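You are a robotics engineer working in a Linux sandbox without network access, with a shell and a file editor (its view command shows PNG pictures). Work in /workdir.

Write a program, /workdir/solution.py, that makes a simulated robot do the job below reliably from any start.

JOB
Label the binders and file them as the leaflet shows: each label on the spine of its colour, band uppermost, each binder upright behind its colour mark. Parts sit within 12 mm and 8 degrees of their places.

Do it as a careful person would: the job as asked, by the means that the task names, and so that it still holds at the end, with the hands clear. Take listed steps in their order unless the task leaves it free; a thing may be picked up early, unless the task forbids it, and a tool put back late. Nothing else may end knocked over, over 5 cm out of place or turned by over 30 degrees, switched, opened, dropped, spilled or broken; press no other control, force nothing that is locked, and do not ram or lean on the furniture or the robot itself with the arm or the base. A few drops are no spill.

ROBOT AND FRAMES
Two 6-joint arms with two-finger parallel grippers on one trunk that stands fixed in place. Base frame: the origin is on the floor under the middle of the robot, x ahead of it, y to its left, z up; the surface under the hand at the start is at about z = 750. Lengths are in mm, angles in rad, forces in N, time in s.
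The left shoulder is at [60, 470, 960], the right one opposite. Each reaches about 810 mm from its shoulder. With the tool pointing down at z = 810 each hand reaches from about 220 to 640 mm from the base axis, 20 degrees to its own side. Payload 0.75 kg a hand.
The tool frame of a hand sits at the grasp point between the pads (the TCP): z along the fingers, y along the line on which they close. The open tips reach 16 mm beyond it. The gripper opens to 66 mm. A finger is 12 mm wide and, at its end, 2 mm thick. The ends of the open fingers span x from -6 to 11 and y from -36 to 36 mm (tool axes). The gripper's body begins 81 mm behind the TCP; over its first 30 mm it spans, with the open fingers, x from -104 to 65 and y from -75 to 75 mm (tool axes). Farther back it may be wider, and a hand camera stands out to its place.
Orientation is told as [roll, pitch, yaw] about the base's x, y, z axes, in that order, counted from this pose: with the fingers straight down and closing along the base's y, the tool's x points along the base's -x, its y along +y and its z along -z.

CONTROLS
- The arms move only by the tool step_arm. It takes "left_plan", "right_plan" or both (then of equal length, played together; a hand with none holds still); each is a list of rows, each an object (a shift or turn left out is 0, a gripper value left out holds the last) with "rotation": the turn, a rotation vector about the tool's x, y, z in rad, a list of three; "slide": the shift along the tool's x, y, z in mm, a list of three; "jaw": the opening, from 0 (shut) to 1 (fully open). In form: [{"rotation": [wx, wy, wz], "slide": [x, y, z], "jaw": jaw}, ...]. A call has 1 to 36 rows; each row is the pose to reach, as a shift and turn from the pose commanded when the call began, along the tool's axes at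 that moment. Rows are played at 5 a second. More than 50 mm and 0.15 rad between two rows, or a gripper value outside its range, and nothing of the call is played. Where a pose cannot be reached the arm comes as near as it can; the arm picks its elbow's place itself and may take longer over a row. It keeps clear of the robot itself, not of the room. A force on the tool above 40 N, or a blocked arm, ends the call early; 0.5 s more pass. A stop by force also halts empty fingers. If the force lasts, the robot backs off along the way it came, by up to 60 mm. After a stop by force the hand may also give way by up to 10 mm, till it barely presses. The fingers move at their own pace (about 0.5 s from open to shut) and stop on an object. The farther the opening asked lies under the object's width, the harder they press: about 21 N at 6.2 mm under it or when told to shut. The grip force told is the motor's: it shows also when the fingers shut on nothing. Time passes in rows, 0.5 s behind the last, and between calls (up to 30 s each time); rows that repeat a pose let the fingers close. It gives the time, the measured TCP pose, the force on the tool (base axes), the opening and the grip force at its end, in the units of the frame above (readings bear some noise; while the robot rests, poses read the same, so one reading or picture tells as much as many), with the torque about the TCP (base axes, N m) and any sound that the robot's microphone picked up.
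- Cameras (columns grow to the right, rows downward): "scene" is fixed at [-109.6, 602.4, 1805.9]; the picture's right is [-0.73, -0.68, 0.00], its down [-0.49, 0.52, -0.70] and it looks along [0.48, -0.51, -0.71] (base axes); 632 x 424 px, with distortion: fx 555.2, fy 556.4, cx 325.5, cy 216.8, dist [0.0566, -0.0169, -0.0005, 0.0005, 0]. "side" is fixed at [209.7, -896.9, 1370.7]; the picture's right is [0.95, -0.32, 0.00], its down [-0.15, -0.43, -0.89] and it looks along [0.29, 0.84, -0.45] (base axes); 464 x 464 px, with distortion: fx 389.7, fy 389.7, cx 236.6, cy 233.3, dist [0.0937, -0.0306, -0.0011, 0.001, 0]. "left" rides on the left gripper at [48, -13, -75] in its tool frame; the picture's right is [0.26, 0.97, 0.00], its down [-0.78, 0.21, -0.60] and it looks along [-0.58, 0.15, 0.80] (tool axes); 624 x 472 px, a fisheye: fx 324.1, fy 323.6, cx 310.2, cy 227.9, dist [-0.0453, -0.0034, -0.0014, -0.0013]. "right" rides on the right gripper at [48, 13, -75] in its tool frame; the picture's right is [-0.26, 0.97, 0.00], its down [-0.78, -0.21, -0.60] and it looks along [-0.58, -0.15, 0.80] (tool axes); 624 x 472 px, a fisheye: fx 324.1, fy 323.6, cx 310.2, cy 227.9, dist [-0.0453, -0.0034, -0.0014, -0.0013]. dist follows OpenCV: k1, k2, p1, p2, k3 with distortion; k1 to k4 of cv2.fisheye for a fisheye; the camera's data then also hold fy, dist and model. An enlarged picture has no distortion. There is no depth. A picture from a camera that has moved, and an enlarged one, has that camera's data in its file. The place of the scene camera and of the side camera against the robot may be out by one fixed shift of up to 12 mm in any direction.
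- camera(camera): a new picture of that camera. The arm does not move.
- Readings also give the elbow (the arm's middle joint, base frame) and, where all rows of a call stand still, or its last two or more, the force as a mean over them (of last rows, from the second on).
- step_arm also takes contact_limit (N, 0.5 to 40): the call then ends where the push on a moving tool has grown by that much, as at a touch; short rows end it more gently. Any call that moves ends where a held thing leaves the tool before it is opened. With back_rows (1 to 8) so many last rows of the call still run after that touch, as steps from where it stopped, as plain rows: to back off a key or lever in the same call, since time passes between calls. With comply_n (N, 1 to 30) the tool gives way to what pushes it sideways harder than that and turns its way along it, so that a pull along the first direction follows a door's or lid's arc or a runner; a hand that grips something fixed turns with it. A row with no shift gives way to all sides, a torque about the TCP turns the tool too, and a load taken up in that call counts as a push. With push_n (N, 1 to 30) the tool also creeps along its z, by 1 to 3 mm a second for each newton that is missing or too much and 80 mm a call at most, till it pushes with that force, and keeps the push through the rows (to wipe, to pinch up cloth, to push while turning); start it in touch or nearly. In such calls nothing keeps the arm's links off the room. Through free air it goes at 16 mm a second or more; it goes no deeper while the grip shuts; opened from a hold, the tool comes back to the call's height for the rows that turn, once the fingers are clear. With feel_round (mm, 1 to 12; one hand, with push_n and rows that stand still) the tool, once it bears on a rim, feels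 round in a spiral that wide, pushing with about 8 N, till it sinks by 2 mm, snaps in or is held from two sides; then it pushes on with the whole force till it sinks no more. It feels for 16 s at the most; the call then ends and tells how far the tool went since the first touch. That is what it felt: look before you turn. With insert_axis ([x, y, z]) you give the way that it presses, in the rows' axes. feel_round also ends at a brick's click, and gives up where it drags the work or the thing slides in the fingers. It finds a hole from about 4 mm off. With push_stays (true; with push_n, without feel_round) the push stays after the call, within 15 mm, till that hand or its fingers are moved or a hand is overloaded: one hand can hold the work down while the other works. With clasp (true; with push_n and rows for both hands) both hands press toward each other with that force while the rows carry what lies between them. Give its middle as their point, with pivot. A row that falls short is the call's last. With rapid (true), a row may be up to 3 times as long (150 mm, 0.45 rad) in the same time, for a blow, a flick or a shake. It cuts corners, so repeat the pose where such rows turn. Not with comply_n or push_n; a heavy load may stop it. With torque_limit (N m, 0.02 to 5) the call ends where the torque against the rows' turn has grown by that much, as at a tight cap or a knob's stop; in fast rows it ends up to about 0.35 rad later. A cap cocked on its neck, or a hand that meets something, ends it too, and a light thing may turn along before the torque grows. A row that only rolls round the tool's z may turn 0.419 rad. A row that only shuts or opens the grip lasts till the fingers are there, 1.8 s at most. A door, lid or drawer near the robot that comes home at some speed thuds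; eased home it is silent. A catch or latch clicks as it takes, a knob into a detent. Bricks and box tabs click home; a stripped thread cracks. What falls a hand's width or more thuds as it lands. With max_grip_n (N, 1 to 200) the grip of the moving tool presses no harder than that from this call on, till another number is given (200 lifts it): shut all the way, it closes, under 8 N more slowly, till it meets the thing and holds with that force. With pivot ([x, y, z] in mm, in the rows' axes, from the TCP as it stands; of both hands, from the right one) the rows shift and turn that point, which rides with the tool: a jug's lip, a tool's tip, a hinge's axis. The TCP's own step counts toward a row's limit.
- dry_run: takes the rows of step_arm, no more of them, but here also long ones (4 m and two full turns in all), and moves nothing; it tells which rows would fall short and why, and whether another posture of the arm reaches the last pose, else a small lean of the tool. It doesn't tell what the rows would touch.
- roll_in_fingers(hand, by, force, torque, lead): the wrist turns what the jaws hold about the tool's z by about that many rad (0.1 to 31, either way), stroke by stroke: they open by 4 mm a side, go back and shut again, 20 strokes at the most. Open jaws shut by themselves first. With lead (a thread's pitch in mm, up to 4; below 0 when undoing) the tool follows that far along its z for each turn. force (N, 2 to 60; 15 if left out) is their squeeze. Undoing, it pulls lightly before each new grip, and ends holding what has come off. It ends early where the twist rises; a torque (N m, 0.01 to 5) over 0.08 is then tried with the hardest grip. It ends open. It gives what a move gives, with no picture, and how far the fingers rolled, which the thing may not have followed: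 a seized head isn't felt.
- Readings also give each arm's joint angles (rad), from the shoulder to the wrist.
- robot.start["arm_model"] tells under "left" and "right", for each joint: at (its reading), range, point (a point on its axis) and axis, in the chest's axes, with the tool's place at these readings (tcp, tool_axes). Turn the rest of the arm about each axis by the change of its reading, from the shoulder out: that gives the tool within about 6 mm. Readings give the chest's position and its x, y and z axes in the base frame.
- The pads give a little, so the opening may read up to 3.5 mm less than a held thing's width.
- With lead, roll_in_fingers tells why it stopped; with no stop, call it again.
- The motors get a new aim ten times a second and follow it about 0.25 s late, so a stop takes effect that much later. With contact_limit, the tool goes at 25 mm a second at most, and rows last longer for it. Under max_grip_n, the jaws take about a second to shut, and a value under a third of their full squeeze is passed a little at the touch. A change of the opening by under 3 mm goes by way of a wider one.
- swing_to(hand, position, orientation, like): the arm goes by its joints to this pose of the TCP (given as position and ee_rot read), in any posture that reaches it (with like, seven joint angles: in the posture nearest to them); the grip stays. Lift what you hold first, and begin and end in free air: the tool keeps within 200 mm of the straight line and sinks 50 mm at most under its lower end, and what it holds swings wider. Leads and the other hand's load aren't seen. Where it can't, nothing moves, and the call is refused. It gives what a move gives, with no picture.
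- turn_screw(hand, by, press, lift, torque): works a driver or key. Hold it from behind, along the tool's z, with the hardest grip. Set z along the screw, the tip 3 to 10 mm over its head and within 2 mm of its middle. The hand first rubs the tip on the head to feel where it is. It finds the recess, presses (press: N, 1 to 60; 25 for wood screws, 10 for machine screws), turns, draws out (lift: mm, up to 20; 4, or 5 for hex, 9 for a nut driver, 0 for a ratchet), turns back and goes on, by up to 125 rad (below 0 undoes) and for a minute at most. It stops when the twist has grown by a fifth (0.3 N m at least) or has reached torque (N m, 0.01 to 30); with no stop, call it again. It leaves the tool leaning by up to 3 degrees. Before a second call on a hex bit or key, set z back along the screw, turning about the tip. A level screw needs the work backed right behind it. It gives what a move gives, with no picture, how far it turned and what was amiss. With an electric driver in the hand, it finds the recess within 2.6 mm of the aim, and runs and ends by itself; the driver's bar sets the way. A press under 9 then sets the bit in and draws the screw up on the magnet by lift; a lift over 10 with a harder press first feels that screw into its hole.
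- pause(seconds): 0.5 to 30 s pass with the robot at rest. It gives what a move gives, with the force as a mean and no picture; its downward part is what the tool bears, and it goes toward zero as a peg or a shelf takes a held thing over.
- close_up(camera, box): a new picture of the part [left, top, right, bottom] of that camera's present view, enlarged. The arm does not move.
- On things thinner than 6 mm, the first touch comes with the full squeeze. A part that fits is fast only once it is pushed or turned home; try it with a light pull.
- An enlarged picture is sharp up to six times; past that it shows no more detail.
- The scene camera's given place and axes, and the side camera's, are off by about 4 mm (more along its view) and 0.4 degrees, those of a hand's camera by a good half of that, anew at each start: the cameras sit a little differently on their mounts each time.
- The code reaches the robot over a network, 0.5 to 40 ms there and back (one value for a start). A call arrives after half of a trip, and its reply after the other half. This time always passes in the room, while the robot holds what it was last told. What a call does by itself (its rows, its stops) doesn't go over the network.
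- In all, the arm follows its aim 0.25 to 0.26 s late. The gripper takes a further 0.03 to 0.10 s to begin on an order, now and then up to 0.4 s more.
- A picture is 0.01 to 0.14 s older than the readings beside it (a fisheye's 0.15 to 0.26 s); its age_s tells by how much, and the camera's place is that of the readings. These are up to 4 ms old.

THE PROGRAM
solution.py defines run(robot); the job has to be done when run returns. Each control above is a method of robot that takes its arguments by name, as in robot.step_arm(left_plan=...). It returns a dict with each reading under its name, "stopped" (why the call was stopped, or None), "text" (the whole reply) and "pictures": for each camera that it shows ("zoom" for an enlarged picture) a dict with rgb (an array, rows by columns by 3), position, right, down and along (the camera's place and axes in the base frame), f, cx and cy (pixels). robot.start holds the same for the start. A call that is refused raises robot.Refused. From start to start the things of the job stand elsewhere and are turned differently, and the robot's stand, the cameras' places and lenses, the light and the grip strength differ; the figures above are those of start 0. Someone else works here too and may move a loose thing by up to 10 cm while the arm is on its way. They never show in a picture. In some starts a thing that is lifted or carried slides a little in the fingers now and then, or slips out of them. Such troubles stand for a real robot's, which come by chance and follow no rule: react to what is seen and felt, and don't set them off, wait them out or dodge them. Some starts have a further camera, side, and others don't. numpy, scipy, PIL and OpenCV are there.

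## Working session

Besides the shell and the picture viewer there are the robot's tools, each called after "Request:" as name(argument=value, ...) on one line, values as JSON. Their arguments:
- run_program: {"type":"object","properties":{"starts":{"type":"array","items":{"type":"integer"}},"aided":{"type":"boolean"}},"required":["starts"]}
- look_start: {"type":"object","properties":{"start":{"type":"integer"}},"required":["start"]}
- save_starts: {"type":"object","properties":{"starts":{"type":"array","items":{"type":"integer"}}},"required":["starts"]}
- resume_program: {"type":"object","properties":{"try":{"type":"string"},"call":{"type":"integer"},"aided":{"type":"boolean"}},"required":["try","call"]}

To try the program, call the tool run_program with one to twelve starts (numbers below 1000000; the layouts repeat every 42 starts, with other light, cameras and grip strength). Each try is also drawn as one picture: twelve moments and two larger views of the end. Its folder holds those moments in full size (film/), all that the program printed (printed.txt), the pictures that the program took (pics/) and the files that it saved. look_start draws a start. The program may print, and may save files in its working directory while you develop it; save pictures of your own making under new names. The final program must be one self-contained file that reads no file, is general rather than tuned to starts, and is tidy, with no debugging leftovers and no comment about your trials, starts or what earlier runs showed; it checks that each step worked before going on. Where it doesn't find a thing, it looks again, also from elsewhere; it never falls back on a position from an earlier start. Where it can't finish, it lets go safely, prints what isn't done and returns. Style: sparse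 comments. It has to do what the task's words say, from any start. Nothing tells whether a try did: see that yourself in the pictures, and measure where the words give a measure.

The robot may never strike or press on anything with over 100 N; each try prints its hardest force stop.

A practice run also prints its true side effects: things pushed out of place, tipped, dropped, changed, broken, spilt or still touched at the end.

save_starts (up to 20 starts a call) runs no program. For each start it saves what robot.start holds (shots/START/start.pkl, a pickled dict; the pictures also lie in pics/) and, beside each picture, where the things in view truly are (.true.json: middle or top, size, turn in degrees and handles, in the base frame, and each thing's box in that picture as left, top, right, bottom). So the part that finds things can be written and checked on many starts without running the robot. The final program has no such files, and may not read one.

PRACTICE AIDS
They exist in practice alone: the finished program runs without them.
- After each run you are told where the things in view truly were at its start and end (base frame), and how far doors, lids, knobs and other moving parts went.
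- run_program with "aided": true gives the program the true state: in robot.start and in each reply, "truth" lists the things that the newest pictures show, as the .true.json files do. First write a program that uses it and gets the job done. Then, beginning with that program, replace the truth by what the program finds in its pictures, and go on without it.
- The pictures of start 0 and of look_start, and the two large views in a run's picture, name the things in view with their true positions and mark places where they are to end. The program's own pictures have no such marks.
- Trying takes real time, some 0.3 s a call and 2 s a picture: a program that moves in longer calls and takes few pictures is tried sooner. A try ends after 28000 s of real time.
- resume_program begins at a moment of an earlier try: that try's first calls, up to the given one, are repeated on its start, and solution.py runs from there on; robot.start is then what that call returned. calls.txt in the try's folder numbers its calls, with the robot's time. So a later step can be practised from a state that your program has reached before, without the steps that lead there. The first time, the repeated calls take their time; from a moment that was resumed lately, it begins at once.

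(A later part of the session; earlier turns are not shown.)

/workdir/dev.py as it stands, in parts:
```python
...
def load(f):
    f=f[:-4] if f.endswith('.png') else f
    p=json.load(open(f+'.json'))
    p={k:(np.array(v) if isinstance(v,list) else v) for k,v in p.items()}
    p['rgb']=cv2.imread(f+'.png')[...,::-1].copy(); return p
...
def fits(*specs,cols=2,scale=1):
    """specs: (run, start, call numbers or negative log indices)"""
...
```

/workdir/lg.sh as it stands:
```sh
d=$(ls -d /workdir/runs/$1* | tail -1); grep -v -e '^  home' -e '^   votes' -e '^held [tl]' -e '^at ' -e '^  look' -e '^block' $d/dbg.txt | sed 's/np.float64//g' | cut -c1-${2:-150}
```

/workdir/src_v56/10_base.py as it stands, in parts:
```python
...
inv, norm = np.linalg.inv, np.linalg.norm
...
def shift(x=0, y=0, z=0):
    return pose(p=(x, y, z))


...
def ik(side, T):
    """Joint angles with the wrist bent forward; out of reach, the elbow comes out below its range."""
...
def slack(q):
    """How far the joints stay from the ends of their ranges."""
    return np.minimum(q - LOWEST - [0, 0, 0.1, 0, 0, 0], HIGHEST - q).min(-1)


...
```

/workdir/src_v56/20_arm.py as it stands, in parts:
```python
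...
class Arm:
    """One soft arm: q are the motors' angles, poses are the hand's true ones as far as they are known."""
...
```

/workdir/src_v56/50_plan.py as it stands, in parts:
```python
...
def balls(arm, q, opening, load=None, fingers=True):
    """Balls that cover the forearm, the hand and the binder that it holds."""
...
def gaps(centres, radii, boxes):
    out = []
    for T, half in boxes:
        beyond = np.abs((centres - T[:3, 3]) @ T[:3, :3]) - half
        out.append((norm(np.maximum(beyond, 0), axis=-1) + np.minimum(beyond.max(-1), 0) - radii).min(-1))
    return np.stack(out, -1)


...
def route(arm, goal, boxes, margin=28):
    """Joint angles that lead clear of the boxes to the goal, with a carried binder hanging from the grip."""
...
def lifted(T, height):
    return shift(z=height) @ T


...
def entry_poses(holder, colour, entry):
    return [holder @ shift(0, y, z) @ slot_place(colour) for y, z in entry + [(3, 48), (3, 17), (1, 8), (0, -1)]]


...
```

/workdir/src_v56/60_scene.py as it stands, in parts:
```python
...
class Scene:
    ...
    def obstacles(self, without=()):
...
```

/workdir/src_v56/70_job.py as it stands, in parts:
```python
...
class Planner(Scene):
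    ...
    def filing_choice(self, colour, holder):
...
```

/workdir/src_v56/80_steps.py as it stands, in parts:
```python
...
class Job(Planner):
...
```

View /workdir/v/a.png

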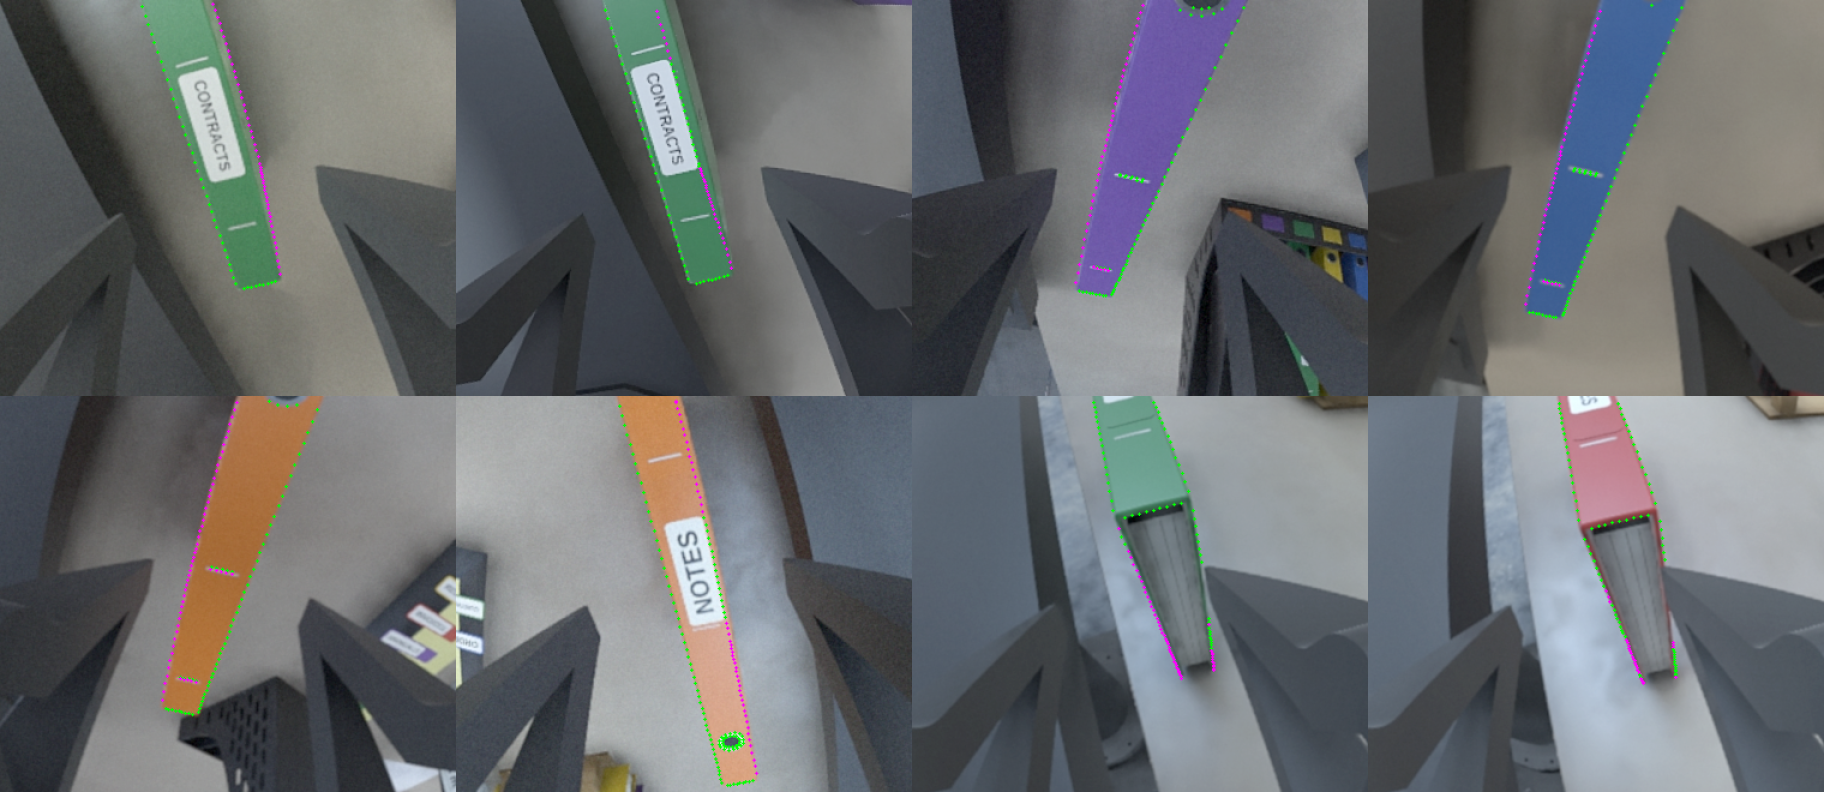

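```bash
cd /workdir; sed -n '438,470p;680,803p' runs/056_start63/dbg.txt | grep -v -e '^   votes' -e '^   search' -e '^played' -e '^beside' | sed 's/np.float64//g' | cut -c1-170
```

```text
===== green 
binder green 21 0 0.0 0 0 0 | err [132.3  36.6] 120.4 #826
anyhow green 192 0.91 0 [215.5 -11.4 809.5] [ -1.4 -78.2  62.4]  #826
anyhow green 126 0.96 0 [219.1  -8.9 810. ] [  0.3 -76.8  64.1]  #829
found green [219.1  -8.9 810. ] [-0.3 76.8 64.1] [ 16.   0.   0. -32.] 
   true ('green binder', [219.0, -8.0, 811.0], -180.0, 90) 
restand -9 
shove 2.0 right [261.5 -57.7 805.2] [ 365.6 -179.6  805.2] [ 323.1 -130.8  810. ] 0.10153458622164224 
anyhow green 67 0.99 0 [217.9  -9.5 811.9] [ 1.4 77.4 63.3]  #832
touch r 1156.2 [263.6 -55.5 808.3] e [3.3 2.8 3.1] 1.1 F [ 0.7 -1.4  9.2] o 0.0 25.7   
shoved r 1160.6 [ 346.  -148.5  766.5] e [-18.4  31.7 -38.7] 3.9 F [-6.3 12.4 11.7] o 0.0 26.0   
!!!!! the right arm was stopped step>restand>shove>slide>follow>send call 839 
   at l 994.7 [ 329.7  425.8 1167.4]  F [ 3.7 -0.8  4.7] o 44.0 0.1   
   at r 1161.7 [ 344.  -147.3  766.7]  F [-4.  -2.2  1.6] o 0.0 0.0 stopped in row 3 (right hand): the force on the tool passed its limit at 52 N (the reading ['stops so 
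binder green 21 6 0.05 6 2 1 | err [309.4  61. ] 65.0 #842
anyhow green 174 0.97 0 [220.5 -12.1 804.9] [  0.2 -79.1 -61.2]  #842
anyhow green 108 1.0 0 [223.9 -11.7 808.8] [ -0.1 -80.2 -59.8]  #845
found green [223.9 -11.7 808.8] [-0.1 80.2 59.8] [ 38. -16. -22. -56.] 
   true ('green binder', [224.0, -10.0, 809.0], -180.0, 90) 
restand -9 
shove 0.7 right [282.2 -35.5 795.4] [402.6 -84.9 795.4] [344.2 -61.3 808.8] 0.10139276183675057 
anyhow green 40 1.0 0 [221.9 -12.1 808.5] [ 0.1 79.7 60.4]  #848
touch r 1198.0 [282.9 -33.2 797.5] e [2.6 2.6 2.1] 1.0 F [-0.1 -1.4  8.8] o 0.0 25.7  ['stops so far: 1, the hardest at 52 N'] 
shoved r 1201.8 [389.3 -72.3 766.5] e [-11.3  13.  -29. ] 1.4 F [-11.   -6.1   4.6] o 0.0 25.6  ['stops so far: 1, the hardest at 52 N'] 
anyhow green 8 0.04 0 [340.  -66.2 805.8] [ 1.9 79.8 60.2]  #860
overhang 148 0.85 [330.   -4.6 834.3] [-2.2  9.9]  #1137
   true ('green binder', [328.0, -8.0, 835.0], -178.0, 90) 
overhang 149 0.83 [359.3  -3.9 833.9] [-2.  13.6]  #1140
   true ('green binder', [342.0, -8.0, 835.0], -178.0, 90) 
anyhow green 29 0.11 0 [358.5  -5.4 834. ] [  0.  -0. 100.]  #1148
anyhow green 30 0.2 3 [380.5 -21.1 834.1] [  0.   0. 100.]  #1151
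anyhow green 49 0.18 1 [372.4 -26.9 834. ] [  0.  -0. 100.]  #1154
!!!!! the green binder is not where it was step>restand>raise_binder call 1154 
   at l 1805.5 [ 332.3  429.6 1169.1]  F [-0.4 -0.7 -4.4] o 65.9 0.2  ['stops so far: 1, the hardest at 52 N'] 
   at r 1815.6 [ 482.  -208.5 1154.6]  F [-14.3  -3.2  -6.5] o 65.9 0.0  ['stops so far: 1, the hardest at 52 N'] 
binder green 21 7 0.07 4 3 0 | err [93.2 55.2] -142.2 #1157
anyhow green 88 0.58 0 [416.5 -91.3 863.1] [ 57.6 -71.3  40. ]  #1157
anyhow green 70 0.53 0 [416.5 -95.8 871.5] [-58.8 -70.  -40.6]  #1157
anyhow green 70 0.54 0 [418.3 -96.4 872.9] [-59.1 -69.6 -40.9]  #1157
anyhow green 88 0.59 0 [419.  -96.3 869.9] [-58.5  70.3  40.4]  #1157
binder green 21 6 0.06 6 1 0 | err [ 62.7 130.7] 147.2 #1160
anyhow green 138 0.83 0 [392.1 -27.2 761. ] [   0. -100.    0.]  #1160
anyhow green 169 0.87 0 [393.7 -31.3 760.9] [  -0. -100.    0.]  #1163
anyhow green 91 0.98 0 [393.5 -31.2 761.1] [   0. -100.   -0.]  #1166
anyhow green 140 1.0 0 [392.9 -32.6 761. ] [   0. -100.   -0.]  #1169
anyhow green 107 1.0 0 [392.4 -31.4 761. ] [   0. -100.    0.]  #1172
found green [392.4 -31.4 761. ] [  -0. -100.    0.] [  0. -80. -64.   0.] 
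   true ('green binder', [395.0, -32.0, 761.0], 96.0, 90) 
restand -1 
anyhow green 97 0.92 0 [385.3 -36.3 761. ] [  -0. -100.    0.]  #1176
  home 5.5 2.0 
anyhow green 114 0.7 1 [392.7 -24.1 760.9] [   0. -100.    0.]  #1184
  home 15.9 2.3 
anyhow green 121 0.77 1 [389.9 -23.9 761.2] [  -0.  -100.    -0.1]  #1187
  home 2.6 0.5 
overhang 113 0.67 [405.1 -19.6 829.4] [-0.2  1.4]  #1195
   true ('green binder', [411.0, -31.0, 834.0], 6.0, 90) 
anyhow green 144 0.71 0 [407.1 -25.3 834. ] [  0.   0. 100.]  #1202
station 0.738931857973979 [280. -60.] -95.0 
binder green 4 55 0.87 0 0 0 | err [-3.1  2.7] 0.7 #1205
binder green 10 55 0.87 0 0 0 | err [-3.1  2.7] 0.5 #1205
binder green 21 5 0.03 2 4 0 | err [-25.3  92.4] 0.1 #1205
!!!!! the green binder is not where it was step>bring>carry>grip_binder call 1205 
   at l 1885.8 [ 334.5  430.4 1164.6]  F [ 1.7 -0.1 -3.1] o 65.9 0.0  ['stops so far: 1, the hardest at 52 N'] 
   at r 1892.6 [424.3 -23.8 957.9]  F [-10.2 -10.7  -3. ] o 35.9 0.0  ['stops so far: 1, the hardest at 52 N'] 
binder green 21 0 0.0 0 0 0 | err [-14.   26.6] -54.3 #1208
binder green 21 17 0.1 11 8 0 | err [-11.8  39.1] -93.9 #1211
anyhow green 165 0.77 0 [413.9 -20.4 834. ] [  -0.    -0.2 -100. ]  #1211
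anyhow green 156 0.76 1 [406.9 -24.8 834. ] [   0.    -0.2 -100. ]  #1214
found green [406.9 -24.8 834. ] [   0.   -0. -100.] [ 32.   0. -36. -76.] 
   true ('green binder', [410.0, -28.0, 834.0], 6.0, 90) 
restand 1.0 left [  -4.4    0.  -162.2] 2 [ 330. -100.  834.] 
anyhow green 22 0.37 0 [405.  -25.3 833.9] [   0.   -0. -100.]  #1218
!!!!! the green binder is not where it was step>restand>carry>grip_binder call 1218 
   at l 1916.5 [416.7  11.7 956.6]  F [-7.7  7.6 -0.9] o 38.1 0.1  ['stops so far: 1, the hardest at 52 N'] 
   at r 1912.3 [ 332.3 -470.  1181. ]  F [5.5 0.5 5. ] o 65.9 0.0  ['stops so far: 1, the hardest at 52 N'] 
binder green 21 19 0.22 5 16 0 | err [54.2 67.6] -62.2 #1222
anyhow green 201 0.74 0 [404.7 -21.6 834. ] [  -0.1   -0.  -100. ]  #1222
anyhow green 107 0.99 0 [404.6 -27.  834. ] [   0.    0. -100.]  #1225
found green [404.6 -27.  834. ] [  -0.    0. -100.] [ 19.   4. -40. -62.] 
   true ('green binder', [410.0, -28.0, 834.0], 6.0, 90) 
restand 1.0 right [   4.4    0.  -162.2] 2 [290.  20. 834.] 
anyhow green 62 0.98 1 [407.  -26.6 834.1] [   0.    0. -100.]  #1228
  home 2.2 0.7 
at binder r 1940.5 [410.  -33.2 916.6] e [ 2.5 -2.1  4.4] 0.6 F [-6.9 -6.4  1.2] o 38.1 0.0  ['stops so far: 1, the hardest at 52 N'] 
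down r 1947.3 [292.8  12.8 917. ] e [ 1.6 -0.6  0.2] 0.6 F [-0.2 -0.2  2.9] o 21.5 33.1  ['stops so far: 1, the hardest at 52 N'] 
anyhow green 156 0.76 1 [288.6  21.4 833.9] [   0.1   -0.1 -100. ]  #1245
   true ('green spine label', [299.0, -16.0, 750.0], 10.0, 180) ('green binder', [293.0, 20.0, 834.0], 10.0, 90) 
restand 0.4357772811998389 right [  98.6    0.  -130.8] 1 [ 255. -100.  861.] 
anyhow green 105 0.75 2 [290.9  20.7 834.2] [   0.    0. -100.]  #1248
  home 5.7 1.0 
at binder r 1966.9 [309.1 -76.8 882. ] e [ 0.9 -0.4  1.2] 0.3 F [-4.7 -4.7  2.8] o 38.1 0.0  ['stops so far: 1, the hardest at 52 N'] 
down r 1978.5 [245.8 -51.5 960.3] e [-0.8  1.4  0.3] 0.6 F [2.3 7.  6.2] o 21.5 33.0  ['stops so far: 1, the hardest at 52 N'] 
upright green 4 252 0.86 1 [254.9 -99.2]  #1265
   true ('green spine label', [271.0, -185.0, 897.0], 10.0, 90) ('green binder', [257.0, -102.0, 861.0], 10.0, 0) 
filing 0.6381503954507253 -7.533856947338123 -15.0 [(-98, 92), (-80, 48)] 
upright green 4 99 0.92 0 [255.3 -99.2]  #1268
  home 0.6 0.4 
at binder r 1995.7 [252.8 -92.2 962.4] e [-1.1 -0.4 -0.2] 0.1 F [3.3 9.4 1.4] o 40.0 0.2  ['stops so far: 1, the hardest at 52 N'] 
held top 86 0.93 [-0.5  0.6  0.6] [-0.   0.2 -0.1] #1277 
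holder 4 55 450 0.83 0 | err [-0.8 -0.9] 0.2 #1277
holder 10 56 454 0.83 0 | err [-0.8 -1.4] 0.4 #1277
holder 21 52 457 0.82 0 | err [4.8 2.4] 1.6 #1277
holder 9 40 249 0.55 0 | err [32.1 13.7] -0.4 #1277
!!!!! the right arm finds no free way step>file>home_in>go>route>route>route call 1277 
   at l 1920.0 [ 334.   431.5 1166.7]  F [ 4.4 -0.2  5. ] o 38.1 0.0  ['stops so far: 1, the hardest at 52 N'] 
   at r 2001.9 [ 299.2 -262.5 1077.2]  F [6.8 6.1 1.6] o 21.5 33.1  ['stops so far: 1, the hardest at 52 N'] 
held top 85 0.93 [-0.3  0.6  0.1] [ 0.  -0.1 -0.1] #1279 
down r 2013.0 [ 369.4 -229.   961.9] e [-0.4  0.1  0.8] 0.1 F [ 4.8  4.2 10.5] o 21.5 32.8  ['stops so far: 1, the hardest at 52 N'] 
upright green 4 227 0.77 0 [ 365.  -236.5]  #1289
   true ('green spine label', [315.0, -305.0, 897.0], -38.0, 90) ('green binder', [366.0, -239.0, 861.0], -38.0, 0) 
```

```bash
cd /workdir; cat > /tmp/st.py <<'E'
import sys,os,time; os.chdir('/workdir')
exec(open('dev.py').read())
def state(f):
    st=pickle.load(open(f,'rb')); J=Job.__new__(Job); J.__dict__.update(st); J.arms={}
    for k,a in st['arms'].items():
        A=Arm.__new__(Arm); A.shunned=[]; A.__dict__.update(a); J.arms[k]=A
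    J.left,J.right=J.arms['left'],J.arms['right']; J.seen_by={k:J.arms[s] for k,s in st['seen_by'].items()}
    return J
E
cat > /tmp/t1.py <<'E'
exec(open('/tmp/st.py').read())
J=state('runs/056_start63/state1277.pkl'); A=J.right
room,_,G,entry=J.filing_choice('green',J.holder); print(room,entry)
goal=entry_poses(J.holder,'green',entry)[0]@inv(A.load); boxes=J.obstacles()
print(goal[:3,3],A.ik(goal),A.q,slack(A.ik(goal)))
print(gaps(*balls(A,np.array([A.q,A.ik(goal)]),A.opening,A.load),boxes).round())
for up in (50,100,160): print(slack(A.ik(lifted(goal,up))))
out=(goal@A.load)[:3,2]
for f in (40,80,130): q=A.ik(shift(*f*out)@goal); print(f,slack(q),gaps(*balls(A,q[None],A.opening,A.load),boxes).min())
t=time.time()
try: print(route(A,A.ik(goal),boxes))
except NoWay as e: print(e)
print(time.time()-t)
E
python3 /tmp/t1.py
```

```text
0.8643111205781383 [(-84, 142), (-60, 87), (-40, 50)]
[ 571.3 -493.  1109.3] [ 0.   0.6  0.5 -0.2  1.9 -2.1] [ 0.7  0.   1.5  0.1  1.9 -0.2] 0.2186428070973884
[[112.  52. 623. 132. 274. 373. 745. 324. 317. 481. 322. 217. 192. 172. 161. 153. 148. 183. 151. 236. 218. 168.]
 [144. 355. 882. 277. 143. 187. 982.  22.  59. 122. 544. 233. 236.  96.  64.   8.  19.  11.  85.  48.  11.  48.]]
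-0.25187312316391286
-0.47932715734599307
-0.7882381045388914
40 -0.1421236366966278 6.538731523640934
80 -0.25001924636385975 -11.452679230621811
130 -0.40941110356680976 -33.29308085337573
the right arm finds no free way
1.7323737144470215
```

```bash
cd /workdir; sed -n '470,682p' runs/056_start63/dbg.txt | grep -e '^shove' -e 'true' -e '!!!' | sed 's/np.float64//g' | cut -c1-130
```

```text
   true ('green binder', [227.0, -9.0, 808.0], -180.0, 90) 
shove 0.7 right [285.4 -36.  791.8] [405.3 -86.3 791.8] [347.1 -62.4 805.1] 0.0974102714614091 
shoved r 1248.0 [389.2 -72.5 766.3] e [-15.1  13.1 -25.5] 1.7 F [-10.5  -5.5   6.3] o 0.0 25.3  ['stops so far: 1, the hardest at 
   true ('green binder', [228.0, -9.0, 808.0], -180.0, 90) 
shove 0.7 right [285.2 -37.4 795.5] [405.1 -87.9 795.5] [346.1 -63.9 807.4] 0.08593672906376995 
shoved r 1288.2 [385.4 -68.4 766.2] e [-20.7  16.9 -29.3] 1.8 F [-13.8  -8.1  12. ] o 0.0 25.2  ['stops so far: 1, the hardest at 
   true ('green binder', [230.0, -9.0, 807.0], -180.0, 90) 
shove 0.7 right [285.3 -33.1 795.6] [405.6 -82.6 795.6] [346.5 -59.  807.5] 0.09043063984714746 
shoved r 1335.8 [390.9 -71.1 766.6] e [-17.4  12.  -29. ] 1.8 F [-11.5  -4.4   4. ] o 0.0 25.1  ['stops so far: 1, the hardest at 
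   true ('green binder', [233.0, -9.0, 806.0], -180.0, 90) 
shove 0.7 right [293.7 -34.8 792.4] [413.5 -85.6 792.4] [354.3 -61.4 803.7] 0.08657423475625457 
shoved r 1384.0 [399.3 -72.  766.1] e [-12.6  12.9 -26.2] 1.8 F [-13.9  -6.8   7. ] o 0.0 23.6  ['stops so far: 1, the hardest at 
   true ('green binder', [234.0, -8.0, 806.0], -180.0, 90) 
shove 0.7 right [293.5 -33.2 798.3] [413.9 -82.5 798.3] [353.8 -58.8 808. ] 0.08465791376009979 
shoved r 1426.9 [397.3 -69.9 767.5] e [-15.4  12.8 -30.8] 1.7 F [-11.8  -6.5   7.6] o 0.0 25.1  ['stops so far: 1, the hardest at 
   true ('green binder', [237.0, -8.0, 805.0], 180.0, 90) 
shove 0.7 right [294.  -36.3 796.5] [414.2 -86.2 796.5] [354.1 -62.3 806.2] 0.08219658952773742 
shoved r 1470.5 [396.1 -70.5 768. ] e [-17.5  14.5 -28.5] 2.1 F [-10.1  -5.9   4. ] o 0.0 23.9  ['stops so far: 1, the hardest at 
   true ('green binder', [239.0, -8.0, 804.0], -180.0, 90) 
shove 0.7 right [296.6 -36.  796.2] [416.8 -85.8 796.2] [356.5 -61.9 805.4] 0.07947847774070475 
shoved r 1514.4 [402.1 -69.9 768.1] e [-13.4  14.2 -28.2] 1.4 F [-12.3  -8.6   7.7] o 0.0 24.9  ['stops so far: 1, the hardest at 
   true ('green binder', [243.0, -8.0, 803.0], -180.0, 90) 
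shove 0.7 right [292.5 -31.5 797.3] [413.1 -80.4 797.3] [352.3 -57.  805.7] 0.07573384551025723 
shoved r 1560.8 [399.5 -66.6 769.2] e [-17.6  14.  -28. ] 1.8 F [-12.4  -7.8   9.6] o 0.0 25.5  ['stops so far: 1, the hardest at 
   true ('green binder', [245.0, -8.0, 803.0], 180.0, 90) 
shove 2.0 right [303.5 -33.7 795.2] [423.9 -82.9 795.2] [362.8 -59.3 802.8] 0.07360415779095299 
shoved r 1601.7 [406.6 -68.6 768.1] e [-16.1  13.5 -27.1] 1.6 F [-9.5 -5.6  3.6] o 0.0 25.5  ['stops so far: 1, the hardest at 52 
   true ('green binder', [247.0, -8.0, 802.0], -180.0, 90) 
shove 1.9022357667511203 right [288.9  -0.8 802.6] [392.  -28.4 802.6] [342.9 -34.6 803.2] -0.36894843356775603 
shoved r 1647.9 [388.9 -24.3 768.5] e [ -5.7   4.3 -34.2] 0.5 F [-12.5 -12.2   7.9] o 0.0 26.0  ['stops so far: 1, the hardest at 
   true ('green binder', [251.0, -8.0, 801.0], -180.0, 90) 
shove 1.9818691387747047 left [284.2 -10.2 808.6] [345.7  -4.7 808.6] [305.8  -1.2 803. ] 0.05009440602955865 
shoved l 1699.5 [337.6 -11.  788. ] e [ -5.2  -6.6 -20.6] 0.7 F [-8.2 10.6  4.9] o 0.0 25.6  ['stops so far: 1, the hardest at 52 
   true ('green binder', [270.0, -10.0, 761.0], 13.0, 90) 
shove 0.7 right [252.8 -70.7 787.3] [316.8 -77.  787.3] [332.5 -17.8 761. ] 0.9244392824523955 
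shoved r 1747.3 [310.1 -67.8 788.4] e [-6.1  8.1  1.1] 1.2 F [-7.6 -5.9  9.7] o 0.0 23.3  ['stops so far: 1, the hardest at 52 N']
   true ('green binder', [325.0, -8.0, 761.0], 16.0, 90) 
   true ('green binder', [338.0, -8.0, 834.0], -178.0, 90) 
   true ('green binder', [335.0, -8.0, 834.0], -178.0, 90) 
```

```bash
cd /workdir; sed -n '650,694p' runs/056_start63/dbg.txt | grep -v votes | sed 's/np.float64//g' | cut -c1-130; grep -h '^overhang' runs/0[45]*/dbg.txt | cut -c1-80 | tail -40
```

```text
touch r 1745.2 [253.1 -69.4 788.1] e [1.  0.2 0.8] 0.2 F [-0.3 -1.8 10.8] o 0.0 23.0  ['stops so far: 1, the hardest at 52 N'] 
shoved r 1747.3 [310.1 -67.8 788.4] e [-6.1  8.1  1.1] 1.2 F [-7.6 -5.9  9.7] o 0.0 23.3  ['stops so far: 1, the hardest at 52 N']
anyhow green 152 0.87 0 [323.9  -9.8 761. ] [ -0. 100.  -0.]  #1109
   turned 2.250638960728756 
   true ('green binder', [325.0, -8.0, 761.0], 16.0, 90) 
restand -1 
anyhow green 87 0.98 0 [314.7 -11.7 761.1] [  0. 100.  -0.]  #1113
  home 7.1 2.6 
beside l 1765.3 [274.  108.5 784.2] e [-1.   0.1  0.2] 0.2 F [-4.1  2.1  1.6] o 65.9 0.0  ['stops so far: 1, the hardest at 52 N']
anyhow green 92 0.95 0 [321.5  -8.6 761. ] [  0. 100.   0.]  #1120
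  home 12.3 2.0 
anyhow green 93 0.95 0 [321.5  -6.7 760.9] [  0. 100.   0.]  #1123
  home 1.7 0.3 
beside r 1774.8 [ 283.7 -128.   784.4] e [-1.  -0.2  0.3] 0.3 F [-1.7 -1.2  3.7] o 65.9 0.1  ['stops so far: 1, the hardest at 52 
played l 1776.9 [285.5  94.9 779.9] e [ 4.8 13.9 -8.3] 1.8 F [-5.7 15.6  2.5] o 65.9 0.1  ['stops so far: 1, the hardest at 52 N']
played r 1776.9 [ 290.6 -112.9  780.7] e [  0.8 -12.7  -7.5] 1.5 F [ -6.1 -17.1   4. ] o 65.9 0.0  ['stops so far: 1, the hardest 
played l 1783.3 [353.4  96.3 935.4] e [ 8.7 13.6 -9.8] 1.9 F [-0.5  9.8 -4.7] o 65.9 0.1  ['stops so far: 1, the hardest at 52 N']
played r 1783.3 [ 361.4 -112.3  936. ] e [  7.6 -13.9  -9.3] 1.6 F [ 1.1 -8.1 -3. ] o 65.9 0.0  ['stops so far: 1, the hardest at 
played l 1785.0 [355.7  96.  915.7] e [11.  13.3 -4.5] 1.5 F [ 0.3 10.   5.6] o 65.9 0.2  ['stops so far: 1, the hardest at 52 N']
played r 1785.0 [ 364.5 -112.5  916.7] e [ 10.7 -14.1  -3.5] 1.2 F [ 1.9 -9.3  5.8] o 65.9 0.0  ['stops so far: 1, the hardest at 
overhang 137 0.78 [331.5  -4.8 833.5] [-2.2 -3.3]  #1131
   true ('green binder', [338.0, -8.0, 834.0], -178.0, 90) 
played l 1788.1 [349.9  96.2 915.4] e [13.7 13.8 -2.8] 1.6 F [6.8 6.  2. ] o 65.9 0.2  ['stops so far: 1, the hardest at 52 N'] 
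played r 1788.1 [ 358.8 -113.1  914.6] e [ 13.5 -14.4  -3.6] 1.4 F [ 9.8 -3.9  0.2] o 65.9 0.3  ['stops so far: 1, the hardest at 
overhang 145 0.84 [325.5  -4.7 831.9] [-2.3 -4.3]  #1134
   true ('green binder', [335.0, -8.0, 834.0], -178.0, 90) 
played l 1791.2 [338.7  95.8 912.1] e [13.5 13.8 -4.1] 1.8 F [6.2 5.6 0.9] o 65.9 0.1  ['stops so far: 1, the hardest at 52 N'] 
played r 1791.2 [ 347.3 -113.4  912.2] e [ 13.1 -14.3  -4. ] 1.5 F [ 8.2 -4.7  1.2] o 65.9 0.0  ['stops so far: 1, the hardest at 
overhang 148 0.85 [330.   -4.6 834.3] [-2.2  9.9]  #1137
   true ('green binder', [328.0, -8.0, 835.0], -178.0, 90) 
played l 1794.4 [360.9  96.2 908.9] e [10.1 13.3 -5.3] 1.5 F [-7.8 14.6  1.9] o 65.9 0.1  ['stops so far: 1, the hardest at 52 N']
played r 1794.4 [ 369.2 -112.6  909.7] e [  9.4 -14.4  -4.6] 1.3 F [ -7.  -15.3   1.4] o 65.9 0.7  ['stops so far: 1, the hardest 
overhang 149 0.83 [359.3  -3.9 833.9] [-2.  13.6]  #1140
   true ('green binder', [342.0, -8.0, 835.0], -178.0, 90) 
played l 1797.5 [394.9  98.  906.2] e [ 9.2 13.9 -6. ] 1.7 F [-7.8 13.4 -1. ] o 65.9 0.2  ['stops so far: 1, the hardest at 52 N']
played r 1797.5 [ 402.3 -110.2  907.2] e [  7.5 -13.2  -5. ] 1.3 F [ -8.3 -13.4   0.2] o 65.9 0.3  ['stops so far: 1, the hardest 
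played l 1800.4 [385.8 109.6 910.1] e [ 0.7 -0.6 -2.2] 0.1 F [ 6.9 -6.3 -1.8] o 65.9 0.0  ['heard: thud, thud', 'stops so far: 1, 
played r 1800.4 [ 395.  -121.7  911. ] e [-0.5  1.3 -1.2] 0.5 F [ 6.4  6.3 -1. ] o 65.9 0.1  ['heard: thud, thud', 'stops so far: 
anyhow green 29 0.11 0 [358.5  -5.4 834. ] [  0.  -0. 100.]  #1148
anyhow green 30 0.2 3 [380.5 -21.1 834.1] [  0.   0. 100.]  #1151
anyhow green 49 0.18 1 [372.4 -26.9 834. ] [  0.  -0. 100.]  #1154
overhang 184 0.89 [ 384.  -152.6  836.5] [  0.9 -14.7]  #92
overhang 54 0.53 [ 325.1 -189.1  846.9] [ -1.  -26.6]  #95
overhang 43 0.46 [ 293.4 -208.7  822. ] [-0.9 -0.8]  #98
overhang 202 0.91 [ 311.4 -165.4  845.6] [3.8 3.1]  #94
overhang 159 0.77 [ 313.1 -163.2  835.9] [-0.1  2.1]  #97
overhang 160 0.76 [ 303.4 -140.   835.2] [0.1 2.2]  #96
overhang 56 0.27 [377.  -51.4 841.3] [ -0.1 -21.6]  #139
overhang 142 0.82 [422.3 -52.6 834.5] [-0.   1.9]  #176
overhang 73 0.41 [305.6 -41.  839. ] [-3.  16.9]  #316
overhang 29 0.18 [249.5 -50.4 843.7] [  2.9 -23.3]  #365
overhang 159 0.95 [297.7 -33.1 838.3] [-1.   1.5]  #315
overhang 137 0.78 [331.5  -4.8 833.5] [-2.2 -3.3]  #1131
overhang 145 0.84 [325.5  -4.7 831.9] [-2.3 -4.3]  #1134
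overhang 148 0.85 [330.   -4.6 834.3] [-2.2  9.9]  #1137
overhang 149 0.83 [359.3  -3.9 833.9] [-2.  13.6]  #1140
overhang 113 0.67 [405.1 -19.6 829.4] [-0.2  1.4]  #1195
```

```bash
cd /workdir; python3 -c "
exec(open('dev.py').read())
fits((56,63,1131,1134,1137,1140),cols=2,scale=1)"
```

```text
(no output)
```

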